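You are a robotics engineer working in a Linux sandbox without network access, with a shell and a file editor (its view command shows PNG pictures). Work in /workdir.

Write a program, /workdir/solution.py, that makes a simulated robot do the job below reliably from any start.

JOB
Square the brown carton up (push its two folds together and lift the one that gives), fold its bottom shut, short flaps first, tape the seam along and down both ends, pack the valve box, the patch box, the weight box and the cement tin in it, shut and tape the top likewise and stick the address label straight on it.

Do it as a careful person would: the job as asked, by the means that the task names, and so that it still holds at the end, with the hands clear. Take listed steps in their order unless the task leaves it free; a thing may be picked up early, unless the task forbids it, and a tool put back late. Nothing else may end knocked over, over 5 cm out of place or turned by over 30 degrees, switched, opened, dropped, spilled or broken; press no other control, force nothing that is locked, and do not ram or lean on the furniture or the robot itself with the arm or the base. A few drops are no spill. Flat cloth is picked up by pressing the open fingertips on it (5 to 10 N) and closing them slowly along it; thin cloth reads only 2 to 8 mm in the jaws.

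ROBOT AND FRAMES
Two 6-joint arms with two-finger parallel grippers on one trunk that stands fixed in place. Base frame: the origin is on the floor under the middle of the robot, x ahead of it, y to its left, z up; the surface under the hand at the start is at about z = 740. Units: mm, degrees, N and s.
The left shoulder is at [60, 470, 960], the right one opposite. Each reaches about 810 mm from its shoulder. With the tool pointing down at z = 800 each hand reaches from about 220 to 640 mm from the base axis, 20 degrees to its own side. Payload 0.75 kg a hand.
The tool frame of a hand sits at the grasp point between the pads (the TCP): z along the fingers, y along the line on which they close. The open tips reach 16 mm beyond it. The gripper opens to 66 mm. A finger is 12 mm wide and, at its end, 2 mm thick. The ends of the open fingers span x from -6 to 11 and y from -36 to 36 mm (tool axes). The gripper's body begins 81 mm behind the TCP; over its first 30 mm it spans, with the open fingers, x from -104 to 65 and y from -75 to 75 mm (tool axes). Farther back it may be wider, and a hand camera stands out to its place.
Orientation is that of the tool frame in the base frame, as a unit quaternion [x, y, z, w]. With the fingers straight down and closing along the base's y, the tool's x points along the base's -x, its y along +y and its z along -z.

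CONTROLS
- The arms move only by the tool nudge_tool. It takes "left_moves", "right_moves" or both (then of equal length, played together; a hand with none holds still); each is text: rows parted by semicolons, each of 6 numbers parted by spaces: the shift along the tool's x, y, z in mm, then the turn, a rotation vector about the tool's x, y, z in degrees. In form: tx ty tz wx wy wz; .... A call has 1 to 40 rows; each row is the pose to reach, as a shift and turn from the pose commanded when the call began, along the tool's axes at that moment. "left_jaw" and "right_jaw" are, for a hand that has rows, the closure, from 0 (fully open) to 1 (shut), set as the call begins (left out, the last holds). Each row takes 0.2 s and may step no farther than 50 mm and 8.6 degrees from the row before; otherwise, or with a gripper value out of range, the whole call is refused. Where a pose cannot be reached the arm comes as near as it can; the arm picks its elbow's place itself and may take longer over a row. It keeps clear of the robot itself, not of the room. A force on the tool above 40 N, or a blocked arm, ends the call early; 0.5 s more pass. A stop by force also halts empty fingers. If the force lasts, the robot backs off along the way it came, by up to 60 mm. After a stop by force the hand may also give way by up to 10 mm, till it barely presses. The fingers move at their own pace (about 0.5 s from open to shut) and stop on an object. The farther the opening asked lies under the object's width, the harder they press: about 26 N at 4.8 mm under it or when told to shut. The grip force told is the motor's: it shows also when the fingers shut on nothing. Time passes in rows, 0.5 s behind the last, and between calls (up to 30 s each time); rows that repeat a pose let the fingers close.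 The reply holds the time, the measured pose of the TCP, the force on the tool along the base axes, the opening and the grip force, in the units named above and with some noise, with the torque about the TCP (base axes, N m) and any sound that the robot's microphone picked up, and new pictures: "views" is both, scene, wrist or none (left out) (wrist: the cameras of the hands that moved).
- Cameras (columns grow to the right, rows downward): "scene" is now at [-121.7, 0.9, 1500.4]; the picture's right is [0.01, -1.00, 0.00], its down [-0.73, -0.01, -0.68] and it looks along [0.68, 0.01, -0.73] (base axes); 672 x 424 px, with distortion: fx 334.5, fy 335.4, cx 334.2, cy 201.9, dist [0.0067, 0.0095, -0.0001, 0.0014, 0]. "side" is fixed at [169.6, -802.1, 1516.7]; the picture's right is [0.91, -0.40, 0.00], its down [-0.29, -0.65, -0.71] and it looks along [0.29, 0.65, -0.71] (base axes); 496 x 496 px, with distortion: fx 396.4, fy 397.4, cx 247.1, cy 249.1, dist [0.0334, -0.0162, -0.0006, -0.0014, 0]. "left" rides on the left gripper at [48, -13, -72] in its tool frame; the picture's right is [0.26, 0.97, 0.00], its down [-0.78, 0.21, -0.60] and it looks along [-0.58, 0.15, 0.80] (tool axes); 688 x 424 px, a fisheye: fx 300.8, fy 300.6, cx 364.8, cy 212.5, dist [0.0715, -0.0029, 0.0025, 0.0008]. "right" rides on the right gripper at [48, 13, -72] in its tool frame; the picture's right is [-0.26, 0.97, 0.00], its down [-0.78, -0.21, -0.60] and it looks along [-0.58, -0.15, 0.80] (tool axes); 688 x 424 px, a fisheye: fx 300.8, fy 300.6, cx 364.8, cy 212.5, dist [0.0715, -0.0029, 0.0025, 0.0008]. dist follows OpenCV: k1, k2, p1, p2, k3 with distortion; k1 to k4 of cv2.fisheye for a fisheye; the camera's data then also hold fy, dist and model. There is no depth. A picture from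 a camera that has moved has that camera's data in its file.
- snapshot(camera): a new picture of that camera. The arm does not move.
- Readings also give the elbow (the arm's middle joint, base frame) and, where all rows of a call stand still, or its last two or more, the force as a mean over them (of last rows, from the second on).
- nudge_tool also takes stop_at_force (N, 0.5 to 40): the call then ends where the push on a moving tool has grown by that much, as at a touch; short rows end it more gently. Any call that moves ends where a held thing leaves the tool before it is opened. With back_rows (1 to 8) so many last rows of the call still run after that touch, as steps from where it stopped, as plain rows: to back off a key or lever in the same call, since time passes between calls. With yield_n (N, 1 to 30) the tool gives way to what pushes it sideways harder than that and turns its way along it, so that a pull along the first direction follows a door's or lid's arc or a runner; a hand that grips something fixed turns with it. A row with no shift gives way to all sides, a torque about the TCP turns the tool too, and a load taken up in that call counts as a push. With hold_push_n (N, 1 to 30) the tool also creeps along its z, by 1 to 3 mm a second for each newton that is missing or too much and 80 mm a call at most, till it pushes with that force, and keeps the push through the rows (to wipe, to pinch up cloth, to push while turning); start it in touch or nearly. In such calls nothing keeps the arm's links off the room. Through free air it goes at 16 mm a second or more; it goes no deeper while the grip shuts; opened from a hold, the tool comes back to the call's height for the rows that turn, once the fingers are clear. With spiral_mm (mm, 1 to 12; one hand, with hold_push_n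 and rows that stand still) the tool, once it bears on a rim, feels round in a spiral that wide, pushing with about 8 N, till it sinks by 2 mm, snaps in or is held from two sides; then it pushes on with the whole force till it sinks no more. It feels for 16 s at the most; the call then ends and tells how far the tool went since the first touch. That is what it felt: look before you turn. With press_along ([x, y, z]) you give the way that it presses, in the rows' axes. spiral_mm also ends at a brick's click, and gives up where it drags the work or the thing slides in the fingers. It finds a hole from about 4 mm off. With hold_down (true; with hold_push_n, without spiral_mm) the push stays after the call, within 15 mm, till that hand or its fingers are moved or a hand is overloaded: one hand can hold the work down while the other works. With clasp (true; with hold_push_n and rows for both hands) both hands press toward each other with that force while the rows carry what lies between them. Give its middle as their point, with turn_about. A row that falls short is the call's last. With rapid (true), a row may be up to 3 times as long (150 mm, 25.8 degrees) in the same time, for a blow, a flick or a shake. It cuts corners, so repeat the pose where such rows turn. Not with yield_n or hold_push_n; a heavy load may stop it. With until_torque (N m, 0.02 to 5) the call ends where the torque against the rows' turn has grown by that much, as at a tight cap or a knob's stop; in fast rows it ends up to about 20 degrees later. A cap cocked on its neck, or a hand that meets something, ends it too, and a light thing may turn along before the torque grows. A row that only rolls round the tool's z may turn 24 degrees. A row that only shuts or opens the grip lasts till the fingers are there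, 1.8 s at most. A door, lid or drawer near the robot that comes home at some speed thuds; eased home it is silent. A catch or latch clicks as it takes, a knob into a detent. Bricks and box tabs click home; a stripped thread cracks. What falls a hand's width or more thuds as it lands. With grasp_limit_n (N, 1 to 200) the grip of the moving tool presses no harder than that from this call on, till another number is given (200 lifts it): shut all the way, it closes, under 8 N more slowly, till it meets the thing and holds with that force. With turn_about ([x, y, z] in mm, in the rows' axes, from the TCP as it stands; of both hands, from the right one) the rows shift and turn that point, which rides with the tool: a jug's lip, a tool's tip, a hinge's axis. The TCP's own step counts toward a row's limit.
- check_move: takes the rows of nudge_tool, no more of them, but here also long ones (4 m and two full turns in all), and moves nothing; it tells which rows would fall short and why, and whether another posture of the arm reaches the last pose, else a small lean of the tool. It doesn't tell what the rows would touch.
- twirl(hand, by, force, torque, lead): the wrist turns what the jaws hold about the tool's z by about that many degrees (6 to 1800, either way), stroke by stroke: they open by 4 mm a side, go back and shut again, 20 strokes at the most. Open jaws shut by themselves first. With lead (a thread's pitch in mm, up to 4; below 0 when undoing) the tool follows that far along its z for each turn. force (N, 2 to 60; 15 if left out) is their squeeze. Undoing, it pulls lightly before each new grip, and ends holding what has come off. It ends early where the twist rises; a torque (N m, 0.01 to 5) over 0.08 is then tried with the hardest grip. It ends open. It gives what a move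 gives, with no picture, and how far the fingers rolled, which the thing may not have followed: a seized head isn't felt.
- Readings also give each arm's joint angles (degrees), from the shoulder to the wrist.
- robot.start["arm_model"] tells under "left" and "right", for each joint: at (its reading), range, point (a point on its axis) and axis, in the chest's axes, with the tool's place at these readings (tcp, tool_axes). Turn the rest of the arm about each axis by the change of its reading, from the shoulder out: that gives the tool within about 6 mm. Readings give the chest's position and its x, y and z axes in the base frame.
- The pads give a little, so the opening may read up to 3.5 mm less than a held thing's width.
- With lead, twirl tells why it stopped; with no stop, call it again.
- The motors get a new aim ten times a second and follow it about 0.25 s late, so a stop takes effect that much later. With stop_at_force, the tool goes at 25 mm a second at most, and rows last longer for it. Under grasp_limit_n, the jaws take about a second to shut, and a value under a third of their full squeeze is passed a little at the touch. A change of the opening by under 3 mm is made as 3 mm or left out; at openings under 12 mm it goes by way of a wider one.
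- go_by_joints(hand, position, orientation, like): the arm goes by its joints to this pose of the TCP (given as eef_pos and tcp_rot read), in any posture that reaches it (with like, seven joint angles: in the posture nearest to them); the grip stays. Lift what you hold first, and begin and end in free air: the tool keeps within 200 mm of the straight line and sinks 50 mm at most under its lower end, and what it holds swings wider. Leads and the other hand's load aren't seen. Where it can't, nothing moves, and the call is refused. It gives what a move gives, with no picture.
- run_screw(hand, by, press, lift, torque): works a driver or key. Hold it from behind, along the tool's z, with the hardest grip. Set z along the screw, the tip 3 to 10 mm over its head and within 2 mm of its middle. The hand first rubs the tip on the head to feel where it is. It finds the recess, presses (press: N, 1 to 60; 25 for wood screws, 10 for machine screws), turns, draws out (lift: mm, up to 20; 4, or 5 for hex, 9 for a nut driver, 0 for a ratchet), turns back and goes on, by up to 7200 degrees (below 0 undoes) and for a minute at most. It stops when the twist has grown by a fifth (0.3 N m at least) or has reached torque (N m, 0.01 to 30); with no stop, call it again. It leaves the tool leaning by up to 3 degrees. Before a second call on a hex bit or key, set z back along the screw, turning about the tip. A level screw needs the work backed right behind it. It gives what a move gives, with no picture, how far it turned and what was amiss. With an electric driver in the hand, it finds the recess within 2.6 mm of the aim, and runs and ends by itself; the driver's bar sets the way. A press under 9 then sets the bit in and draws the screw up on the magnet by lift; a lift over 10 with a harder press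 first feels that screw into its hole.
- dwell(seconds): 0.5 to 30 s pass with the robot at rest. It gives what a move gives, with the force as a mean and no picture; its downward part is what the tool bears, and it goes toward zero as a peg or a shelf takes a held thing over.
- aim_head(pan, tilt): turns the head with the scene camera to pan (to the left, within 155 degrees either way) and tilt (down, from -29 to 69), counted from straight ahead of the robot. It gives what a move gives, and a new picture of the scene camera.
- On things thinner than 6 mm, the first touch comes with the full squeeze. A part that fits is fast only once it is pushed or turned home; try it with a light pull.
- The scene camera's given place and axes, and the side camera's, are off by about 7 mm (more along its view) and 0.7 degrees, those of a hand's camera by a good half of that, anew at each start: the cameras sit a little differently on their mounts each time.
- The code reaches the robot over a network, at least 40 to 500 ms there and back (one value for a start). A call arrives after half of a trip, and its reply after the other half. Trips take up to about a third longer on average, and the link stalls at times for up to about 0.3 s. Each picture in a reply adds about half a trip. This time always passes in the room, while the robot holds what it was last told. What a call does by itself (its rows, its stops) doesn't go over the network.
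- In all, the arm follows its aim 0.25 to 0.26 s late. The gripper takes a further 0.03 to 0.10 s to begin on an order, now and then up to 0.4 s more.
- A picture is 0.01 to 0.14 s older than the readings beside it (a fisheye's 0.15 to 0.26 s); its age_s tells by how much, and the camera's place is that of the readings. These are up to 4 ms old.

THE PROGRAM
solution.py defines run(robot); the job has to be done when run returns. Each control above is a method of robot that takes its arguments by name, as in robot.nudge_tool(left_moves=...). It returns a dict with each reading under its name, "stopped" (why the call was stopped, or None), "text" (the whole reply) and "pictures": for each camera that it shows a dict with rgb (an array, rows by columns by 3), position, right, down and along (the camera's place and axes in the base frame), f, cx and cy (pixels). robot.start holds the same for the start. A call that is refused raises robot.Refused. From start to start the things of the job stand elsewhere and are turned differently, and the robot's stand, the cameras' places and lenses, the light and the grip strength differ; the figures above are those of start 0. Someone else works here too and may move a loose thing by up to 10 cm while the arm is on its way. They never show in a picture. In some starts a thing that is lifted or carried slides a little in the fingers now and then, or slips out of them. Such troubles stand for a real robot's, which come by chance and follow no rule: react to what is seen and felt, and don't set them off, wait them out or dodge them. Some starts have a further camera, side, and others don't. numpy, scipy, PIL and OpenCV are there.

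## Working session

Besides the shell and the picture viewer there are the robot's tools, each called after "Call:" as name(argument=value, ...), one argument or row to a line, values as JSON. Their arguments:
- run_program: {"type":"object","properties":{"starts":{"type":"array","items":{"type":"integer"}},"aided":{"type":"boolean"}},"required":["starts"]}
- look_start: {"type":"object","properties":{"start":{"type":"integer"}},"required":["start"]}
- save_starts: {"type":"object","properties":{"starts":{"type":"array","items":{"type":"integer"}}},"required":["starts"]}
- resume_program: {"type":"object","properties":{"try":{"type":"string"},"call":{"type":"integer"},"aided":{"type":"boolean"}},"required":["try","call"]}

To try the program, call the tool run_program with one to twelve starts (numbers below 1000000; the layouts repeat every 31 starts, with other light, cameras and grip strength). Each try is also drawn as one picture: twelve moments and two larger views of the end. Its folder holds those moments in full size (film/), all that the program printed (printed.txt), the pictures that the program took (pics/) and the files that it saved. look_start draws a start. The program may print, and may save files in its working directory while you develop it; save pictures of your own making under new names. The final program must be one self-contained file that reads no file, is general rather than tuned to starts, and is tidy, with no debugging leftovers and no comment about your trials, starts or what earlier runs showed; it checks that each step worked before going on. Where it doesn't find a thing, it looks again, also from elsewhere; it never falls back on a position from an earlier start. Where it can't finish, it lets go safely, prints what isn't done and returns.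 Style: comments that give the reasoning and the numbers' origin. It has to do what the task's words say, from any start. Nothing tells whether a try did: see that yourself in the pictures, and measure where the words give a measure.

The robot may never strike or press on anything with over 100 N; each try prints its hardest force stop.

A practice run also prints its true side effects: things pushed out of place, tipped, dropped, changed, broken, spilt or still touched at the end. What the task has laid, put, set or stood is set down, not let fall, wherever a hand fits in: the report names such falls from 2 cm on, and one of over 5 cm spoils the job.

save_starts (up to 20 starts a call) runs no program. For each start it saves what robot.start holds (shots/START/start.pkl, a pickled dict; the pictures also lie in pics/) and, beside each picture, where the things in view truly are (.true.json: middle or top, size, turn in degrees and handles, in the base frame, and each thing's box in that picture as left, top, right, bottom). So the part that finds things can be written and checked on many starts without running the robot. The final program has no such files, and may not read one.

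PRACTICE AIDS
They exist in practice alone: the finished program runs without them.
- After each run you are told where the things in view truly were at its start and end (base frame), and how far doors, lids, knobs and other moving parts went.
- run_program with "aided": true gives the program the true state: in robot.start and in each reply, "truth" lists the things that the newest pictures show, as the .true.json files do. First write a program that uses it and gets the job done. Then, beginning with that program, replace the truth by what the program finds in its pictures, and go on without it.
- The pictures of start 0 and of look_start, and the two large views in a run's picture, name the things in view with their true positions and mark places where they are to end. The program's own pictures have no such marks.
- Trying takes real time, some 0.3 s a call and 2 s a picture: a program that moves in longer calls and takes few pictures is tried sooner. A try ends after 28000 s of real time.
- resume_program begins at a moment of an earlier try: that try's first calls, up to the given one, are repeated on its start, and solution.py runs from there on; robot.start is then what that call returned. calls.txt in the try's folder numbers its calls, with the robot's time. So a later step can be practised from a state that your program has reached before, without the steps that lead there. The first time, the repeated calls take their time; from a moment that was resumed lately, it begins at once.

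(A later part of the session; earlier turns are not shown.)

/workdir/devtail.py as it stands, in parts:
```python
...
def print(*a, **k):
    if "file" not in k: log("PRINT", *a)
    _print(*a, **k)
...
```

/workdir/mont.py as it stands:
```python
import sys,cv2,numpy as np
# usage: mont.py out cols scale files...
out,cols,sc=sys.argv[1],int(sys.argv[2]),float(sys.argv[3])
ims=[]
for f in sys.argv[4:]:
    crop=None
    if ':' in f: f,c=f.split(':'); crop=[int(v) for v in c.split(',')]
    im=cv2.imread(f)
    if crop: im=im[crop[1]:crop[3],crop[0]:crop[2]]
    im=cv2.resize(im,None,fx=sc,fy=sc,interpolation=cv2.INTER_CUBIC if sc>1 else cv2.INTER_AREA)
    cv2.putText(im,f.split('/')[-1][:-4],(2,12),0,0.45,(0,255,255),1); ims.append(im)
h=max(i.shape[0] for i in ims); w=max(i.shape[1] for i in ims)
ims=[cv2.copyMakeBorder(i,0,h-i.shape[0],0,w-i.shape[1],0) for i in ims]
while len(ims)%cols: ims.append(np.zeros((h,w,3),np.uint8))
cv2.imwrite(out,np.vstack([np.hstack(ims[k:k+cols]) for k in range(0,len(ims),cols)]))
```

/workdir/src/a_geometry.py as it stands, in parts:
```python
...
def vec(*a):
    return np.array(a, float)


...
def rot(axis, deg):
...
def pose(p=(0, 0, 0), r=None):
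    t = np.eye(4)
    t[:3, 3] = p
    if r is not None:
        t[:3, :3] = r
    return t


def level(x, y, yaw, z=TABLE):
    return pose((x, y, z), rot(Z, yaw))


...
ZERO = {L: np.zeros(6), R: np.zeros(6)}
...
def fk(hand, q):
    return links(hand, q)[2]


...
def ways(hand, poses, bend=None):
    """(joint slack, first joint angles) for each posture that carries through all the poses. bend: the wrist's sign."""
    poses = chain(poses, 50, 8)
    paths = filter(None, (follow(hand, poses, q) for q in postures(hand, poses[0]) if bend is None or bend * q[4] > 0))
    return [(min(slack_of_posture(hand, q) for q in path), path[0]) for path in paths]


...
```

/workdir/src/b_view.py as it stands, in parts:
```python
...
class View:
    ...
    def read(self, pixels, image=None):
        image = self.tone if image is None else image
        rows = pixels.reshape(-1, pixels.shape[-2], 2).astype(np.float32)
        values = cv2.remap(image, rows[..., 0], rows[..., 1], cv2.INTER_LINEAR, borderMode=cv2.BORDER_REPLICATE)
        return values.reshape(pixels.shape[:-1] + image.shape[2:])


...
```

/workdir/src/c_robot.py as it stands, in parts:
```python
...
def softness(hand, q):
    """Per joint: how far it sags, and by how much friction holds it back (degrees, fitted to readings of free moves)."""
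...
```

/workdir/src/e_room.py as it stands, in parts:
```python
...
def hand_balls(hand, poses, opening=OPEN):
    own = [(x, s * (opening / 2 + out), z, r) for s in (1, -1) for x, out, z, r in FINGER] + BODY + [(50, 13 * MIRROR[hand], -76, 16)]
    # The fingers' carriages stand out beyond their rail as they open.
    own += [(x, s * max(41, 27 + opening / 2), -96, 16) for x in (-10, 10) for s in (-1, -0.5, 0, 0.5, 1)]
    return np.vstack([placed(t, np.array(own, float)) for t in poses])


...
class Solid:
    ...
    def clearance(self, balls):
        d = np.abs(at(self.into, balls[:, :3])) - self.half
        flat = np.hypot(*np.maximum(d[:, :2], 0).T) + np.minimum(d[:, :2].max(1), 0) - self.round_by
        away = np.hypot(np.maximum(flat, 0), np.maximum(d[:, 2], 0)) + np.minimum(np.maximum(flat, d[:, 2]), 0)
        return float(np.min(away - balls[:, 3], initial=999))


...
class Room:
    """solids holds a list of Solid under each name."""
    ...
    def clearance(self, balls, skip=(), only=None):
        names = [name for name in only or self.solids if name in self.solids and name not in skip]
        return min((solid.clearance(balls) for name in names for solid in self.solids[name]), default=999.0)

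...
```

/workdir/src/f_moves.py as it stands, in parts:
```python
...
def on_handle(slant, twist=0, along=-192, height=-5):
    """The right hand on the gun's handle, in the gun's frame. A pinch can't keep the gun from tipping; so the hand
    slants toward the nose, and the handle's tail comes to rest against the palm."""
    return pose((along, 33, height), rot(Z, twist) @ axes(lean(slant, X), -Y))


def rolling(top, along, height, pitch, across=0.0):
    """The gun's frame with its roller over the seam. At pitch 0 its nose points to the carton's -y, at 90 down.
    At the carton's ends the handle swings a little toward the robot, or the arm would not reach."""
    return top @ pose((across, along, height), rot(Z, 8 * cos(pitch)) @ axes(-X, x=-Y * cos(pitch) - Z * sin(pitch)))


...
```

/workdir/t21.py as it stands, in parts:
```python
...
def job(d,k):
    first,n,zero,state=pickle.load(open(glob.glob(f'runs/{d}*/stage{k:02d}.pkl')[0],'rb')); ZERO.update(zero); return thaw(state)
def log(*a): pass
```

```bash
cd /workdir; awk '/done 9 /{f=1} f' runs/104_start2/log.txt | sed "s/ [lrfk][bt]=-\?[0-9]*\b//g; s/  */ /g" | grep -B5 -m1 "PRINT" | cut -c1-220;  awk '/done 16 /{f=1} f' runs/104_start2/log.txt | grep -vE "^ \[| lag " | sed "s/ [lrfk][bt]=-\?[0-9]*\b//g; s/  */ /g" | cut -c1-190 | head -40
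```

```text
#333 valve box (85, 48, 42) [310.9 313.5] 45 ('err', array([ 3.9, -0.5]), 1, 0)
#336 valve box (85, 48, 42) [310.9 315. ] 45 ('err', array([3.9, 1. ]), 1, 0)
#340 at good l at [308.3 314.1 770.6] err [-1.1 0.6 -2.1] [-0. 0.4 0.1] F [-0.7 -0.8 3.7] w 61.1
#341 gripped l at [308.6 314.6 770.6] err [-0.8 1.1 -2.1] [-0. 0.4 0.2] F [-0.7 -0.2 8.1] w 46.8
#346 nudge_tool stopped in row 2 (left hand): the force on the tool passed its limit at 40 N (the readings [-2.5, 6.0, 0.6] [0.4, -0.2, -0.5]
#346 PRINT again: a move was stopped in row 2 (left hand): the force on the tool passed its limit at 40 N (the readings are from after the stop); the commanded pose is now the measured one [('pack', 2367), ('settle', 765
#525 === done 16 fold the top's long flaps cpu 1 t 1121.4
#526 seam hold [-5.5 10.5 4.7]
#527 standing [ 404.3 -179. 38.5 -0.9 87.5 91.4 92.5 88.4] 0.62 K [ 400.4 -179.9 792.3] yaw 38.2 l_z 0.00 h_z 1.00 th 90
#530 gun [ 582.9 -567.1 769. ] 9 1.0
#536 nudge_tool stopped in row 16 (right hand): the held thing left the tool; the commanded pose is now th [-1.5, 3.1, 2.8] [3.8, -0.1, 4.0]
#536 PRINT again: the right hand has lost what it held [('lay_tape', 2218), ('take_gun', 2156), ('move', 752)]
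#538 seam hold [-10.1 7.1 9.7]
#540 seam hold [-10.1 7.1 9.7]
#541 standing [ 412.1 -188.9 38.7 -7.3 80. 93.7 88.9 82.2] 0.60 K [ 400.4 -179.9 792.3] yaw 38.2 l_z 0.00 h_z 1.00 th 90
#549 gun [ 422.1 -765.6 769. ] -23 1.0
#557 gun [ 437.9 -740.6 769. ] -16 1.0
#560 gun [ 437.9 -740.6 769. ] -16 1.0
#564 tail r at [ 219.5 -645.1 763.3] err [-1.7 1.1 -0.7] [0.2 0. 0.5] F [ 1.3 -1.7 5.5] w 23.1
#571 gun [ 581.2 -562.6 769. ] 9 1.0
#574 gun [ 585.1 -564.3 769. ] 10 1.0
#583 held [ 51.2 -1.2 -196.6 -5.9] 0.85 w 21.6 roller [-131.6 -379. -35.8]
#587 held [ 51.6 0.4 -197. -6.7] 0.84 w 21.6 roller [ -2.4 -197.9 17. ]
#591 held [ 51.2 0.3 -196.7 -6.7] 0.81 w 21.6 roller [ -3.2 -145.1 -27.5]
#598 nudge_tool heard: rip
#600 nudge_tool heard: rip
#604 held [ 51.7 -0.2 -198.3 -6.7] 0.89 w 21.6 roller [ 1.3 -110.4 32.6]
#611 nudge_tool heard: rip
#612 nudge_tool heard: rip
#619 nudge_tool heard: snap
#623 held [ 41.6 -4.4 -198.6 -18.7] 0.47 w 22.1 roller [-46.3 140.1 14.8]
#623 held [ 43.7 1. -208.1 -21.5] 0.59 w 22.1 roller [-42.9 136. -5.4]
#623 held [ 50.3 -10.6 -181.6 -20. ] 0.37 w 22.1 roller [-18. 150.6 34.6]
#623 PRINT again: the tape gun isn't seen in the hand [('lay_tape', 2235), ('tape_wall', 2199), ('hover', 2194)]
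#625 seam hold [69.6 51.8 10.2]
#628 seam hold [ 68.8 68.8 210.4]
#630 standing [337.4 -81.2 19.2 -0.5 85. 85.5 38. 31.1] 0.42 no carton in truth
#632 held [ 36.9 2.4 -199.1 -18.2] 0.54 w 21.6 roller [ -35.1 -635.5 337.6]
#632 held [ 35.8 -1.2 -205.8 -12.8] 0.74 w 21.6 roller [ -40.4 -647.8 345.2]
#635 laid r at [ 376. -568.4 757.8] err [-0.6 -0.6 1.6] [ 0.1 0. -0.5] F [ 0.5 -1.9 11.2] w 21.6
#639 gun [ 580. -563.1 769. ] 9 1.0
#644 standing [321.6 -36.3 19.9 -0.4 84.9 86. 37.8 31.9] 0.57 no carton in truth
#651 pinch l at [327.2 86.6 892.5] err [ 0.5 -0.1 -2.7] [0.4 0.6 0.3] F [-3.4 6.2 8.2] w 0.0
#653 55 K [318.2 -36.7 792.3] yaw 19.3 l_z 0.00 h_z 1.00 th 90
#653 l at [313.4 82.4 879.9] err [-0.5 0.3 -1. ] [0.2 0. 0.4] F [ 3.8 -3. 4.8] w 0.0
#653 r at [322.8 -35.2 979.4] err [-0.9 0.3 0.7] [-0.4 -0.1 0.2] F [-3.1 -3. 1.2] w 65.5
```

```bash
cd /workdir; awk -F'[# ]' '$2>=592 && $2<=623' runs/104_start2/log.txt | grep lag | sed "s/  */ /g" | cut -c1-90; ls runs/104_start2/s6[0-3]*png | tr '\n' ' '; D=runs/104_start2; python3 mont.py v/a.png 2 0.9 $D/s541_scene.png $D/s604_right.png $D/s623_right.png $D/s630_scene.png
```

```text
#593 [-135. -26. 153.] lag [-0.5 2.4 -8. ] 21.6
#594 [-132.5 -26. 153. ] lag [ 0.3 1.9 -8.5] 21.6
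#595 [-130. -26. 153.] lag [-0.2 2. -8.7] 21.6
#596 [-127.5 -26. 153. ] lag [-0.6 1.7 -8.2] 21.6
#597 [-125. -26. 153.] lag [-0.7 -0.5 -6.6] 21.6
#598 [-122.5 -26. 153. ] lag [-2.1 -2.8 -6.5] 21.6 rip
#599 [-125. -6. 153.] lag [-2.1 -1. -7.8] 21.6
#600 [-122.5 -6. 153. ] lag [-2.6 -2.9 -6.4] 21.6 rip
#601 [-113. 35. 90.] lag [-0.5 0.6 -9.5] 21.6
#605 [-113. 14. 90.] lag [-1.6 3.2 -0.1] 21.6
#606 [-113. 12. 90.] lag [-1.6 3.1 0.6] 21.6
#607 [-113. 10. 90.] lag [-1.8 1.4 1. ] 21.6
#608 [-113. 8. 90.] lag [-1.8 0.8 3. ] 21.6
#609 [-113. 6. 90.] lag [-1. -0. 2.8] 21.6
#610 [-113. 4. 90.] lag [-1.3 -1.1 3.9] 21.6
#611 [-113. 2. 90.] lag [-0.8 -1.5 4.4] 21.6 rip
#612 [-35. -2. 90.] lag [ -3.1 -19.2 -2.7] 27.1 rip
#618 [110. -2. 90.] lag [ -0.7 -14.3 -5.7] 25.0
#619 [146. 20. 55.] lag [-1.8 0.5 -1.4] 21.6 snap
#620 [146. -6. 12.] lag [-0.8 -0.3 2.5] 22.1
runs/104_start2/s604_right.png runs/104_start2/s623_right.png runs/104_start2/s630_scene.png runs/104_start2/s632_right.png runs/104_start2/s639_scene.png 
```

View /workdir/v/a.png

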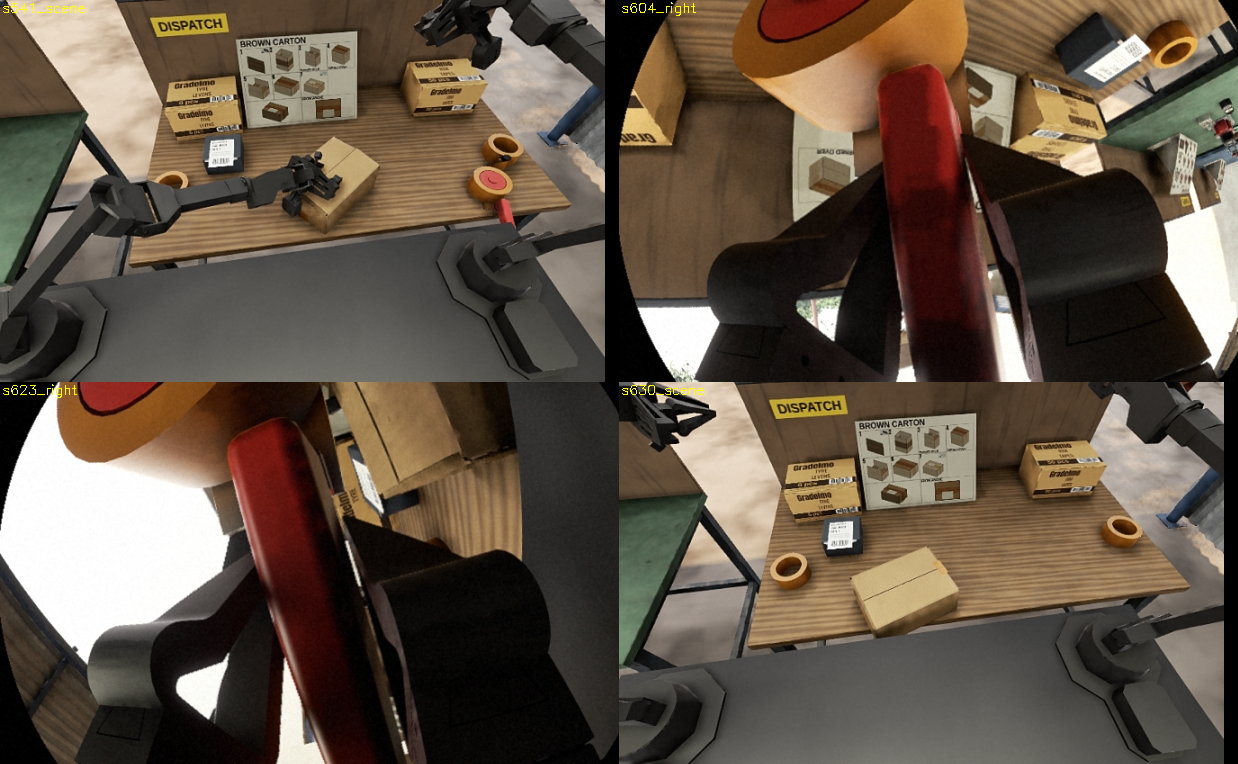

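```bash
cd /workdir; cat t21.py; cat > /tmp/k.py <<'E'
exec(open('t21.py').read())
import re
room=Room()
def roll2(top, along, height, pitch, bank):
    return rolling(top,along,height,pitch)@pose(r=rot(X,bank))
for d,n in (('104_start13',546),('104_start17',519),('104_start4',0),('099_start2',0),('099_start1',0)):
    J=job(d,17); L_=open(f'runs/{d}/log.txt').read().split('done 16')[1]
    top=level(*map(float,re.search(r'standing \[([^\]]*)',L_)[1].split()[:3]),843)
    hold=[list(map(float,m.split())) for m in re.findall(r'held \[([^\]]*)',L_)][4]
    out=[]
    for bank in (0,6,-6,-10):
        t=roll2(top,132,-26,12,bank)@on_handle(*hold); W=ways(R,[t],1)
        if not W: out.append('-'); continue
        q=W[0][1]; sag,fr=softness(R,q); told=fk(R,q-ZERO[R]-sag+fr*vec(0,1,1,0,0,0))
        out.append((bank,round(W[0][0]),round(room.clearance(hand_balls(R,[t],22))),round(room.clearance(hand_balls(R,[told],22)))))
    print(d,top[:2,3],hold,out,q.round(),ZERO[R])
E
python3 /tmp/k.py
```

```text
exec(open('t0.py').read())
tail=open('devtail.py').read()
exec(tail[tail.index('def thaw'):tail.index('def truth_carton')])
def job(d,k):
    first,n,zero,state=pickle.load(open(glob.glob(f'runs/{d}*/stage{k:02d}.pkl')[0],'rb')); ZERO.update(zero); return thaw(state)
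def log(*a): pass
104_start13 [ 402.5 -186.2] [47.4, -0.2, -199.7, -11.1] [(0, 15, 13, 13), (6, 10, 7, 7), (-6, 17, 20, 19), (-10, 18, 24, 24)] [ 96.  53.  67. -73.  87.  32.] [ 0.5  0.5 -0.6 -2.2  3.4 -1.4]
104_start17 [ 396.5 -190.8] [50.2, -0.1, -196.4, -8.3] [(0, 14, 13, 13), (6, 11, 7, 7), (-6, 15, 19, 20), (-10, 16, 24, 23)] [ 96.  54.  65. -72.  91.  31.] [ 1.5 -0.2  0.4 -3.4 -1.3  1.6]
104_start4 [ 399.9 -183.9] [55.5, -0.6, -199.8, -0.7] [(0, 11, 16, 28), (6, 10, 10, 22), (-6, 12, 22, 34), (-10, 13, 26, 39)] [ 96.  58.  57. -69.  97.  27.] [-1.6  0.4  0.2  2.4 -1.4 -0.3]
099_start2 [ 397.4 -187.4] [50.2, -0.6, -192.3, -6.6] [(0, 14, 13, 14), (6, 11, 7, 7), (-6, 15, 19, 20), (-10, 16, 24, 24)] [ 96.  54.  65. -71.  91.  31.] [ 1.8  0.4 -0.4 -4.8 -1.4  3.3]
099_start1 [ 397.7 -189. ] [47.4, -1.2, -194.9, -13.7] [(0, 17, 13, 14), (6, 10, 8, 9), (-6, 18, 20, 20), (-10, 19, 24, 24)] [ 96.  51.  71. -73.  86.  34.] [-0.7  0.  -0.8  1.3  0.9 -2.5]
```

```bash
cd /workdir; ls; wc -l src/*
```

```text
an1.py
an10.py
an11.py
an2.py
an3.py
an4.py
an5.py
an6.py
an7.py
an8.py
an9.py
base.py
build.py
calib.py
cam.py
cur
dev.py
devtail.py
dry.py
dryall.sh
e1.py
e2.py
e3.py
e4.py
ed.py
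exp0.py
exp1.py
exp10.py
exp11.py
exp12.py
exp13.py
exp14.py
exp15.py
exp16.py
exp17.py
exp18.py
exp19.py
exp2.py
exp20.py
exp21.py
exp22.py
exp23.py
exp24.py
exp25.py
exp26.py
exp27.py
exp3.py
exp4.py
exp40.py
exp5.py
exp6.py
exp7.py
exp8.py
exp9.py
feas.py
kin.py
last.sh
lay.py
lint.py
log.txt
lt.py
mk.py
mock.py
mont.py
peek.py
pics
runs
s1.py
s2.py
shots
solution.py
src
src_096
start0
t0.py
t1.py
t10.py
t11.py
t12.py
t13.py
t14.py
t15.py
t16.py
t17.py
t18.py
t19.py
t2.py
t20.py
t21.py
t22.py
t23.py
t24.py
t25.py
t26.py
t27.py
t3.py
t4.py
t5.py
t6.py
t7.py
t8.py
t9.py
v
x1.py
x2.py
x3.py
x4.py
x_l1.py
x_l2.py
x_p.py
xb.py
   235 src/a_geometry.py
   289 src/b_view.py
   296 src/c_robot.py
   189 src/d_things.py
   224 src/e_room.py
   267 src/f_moves.py
   567 src/g_job.py
   417 src/h_job.py
  2484 total
```

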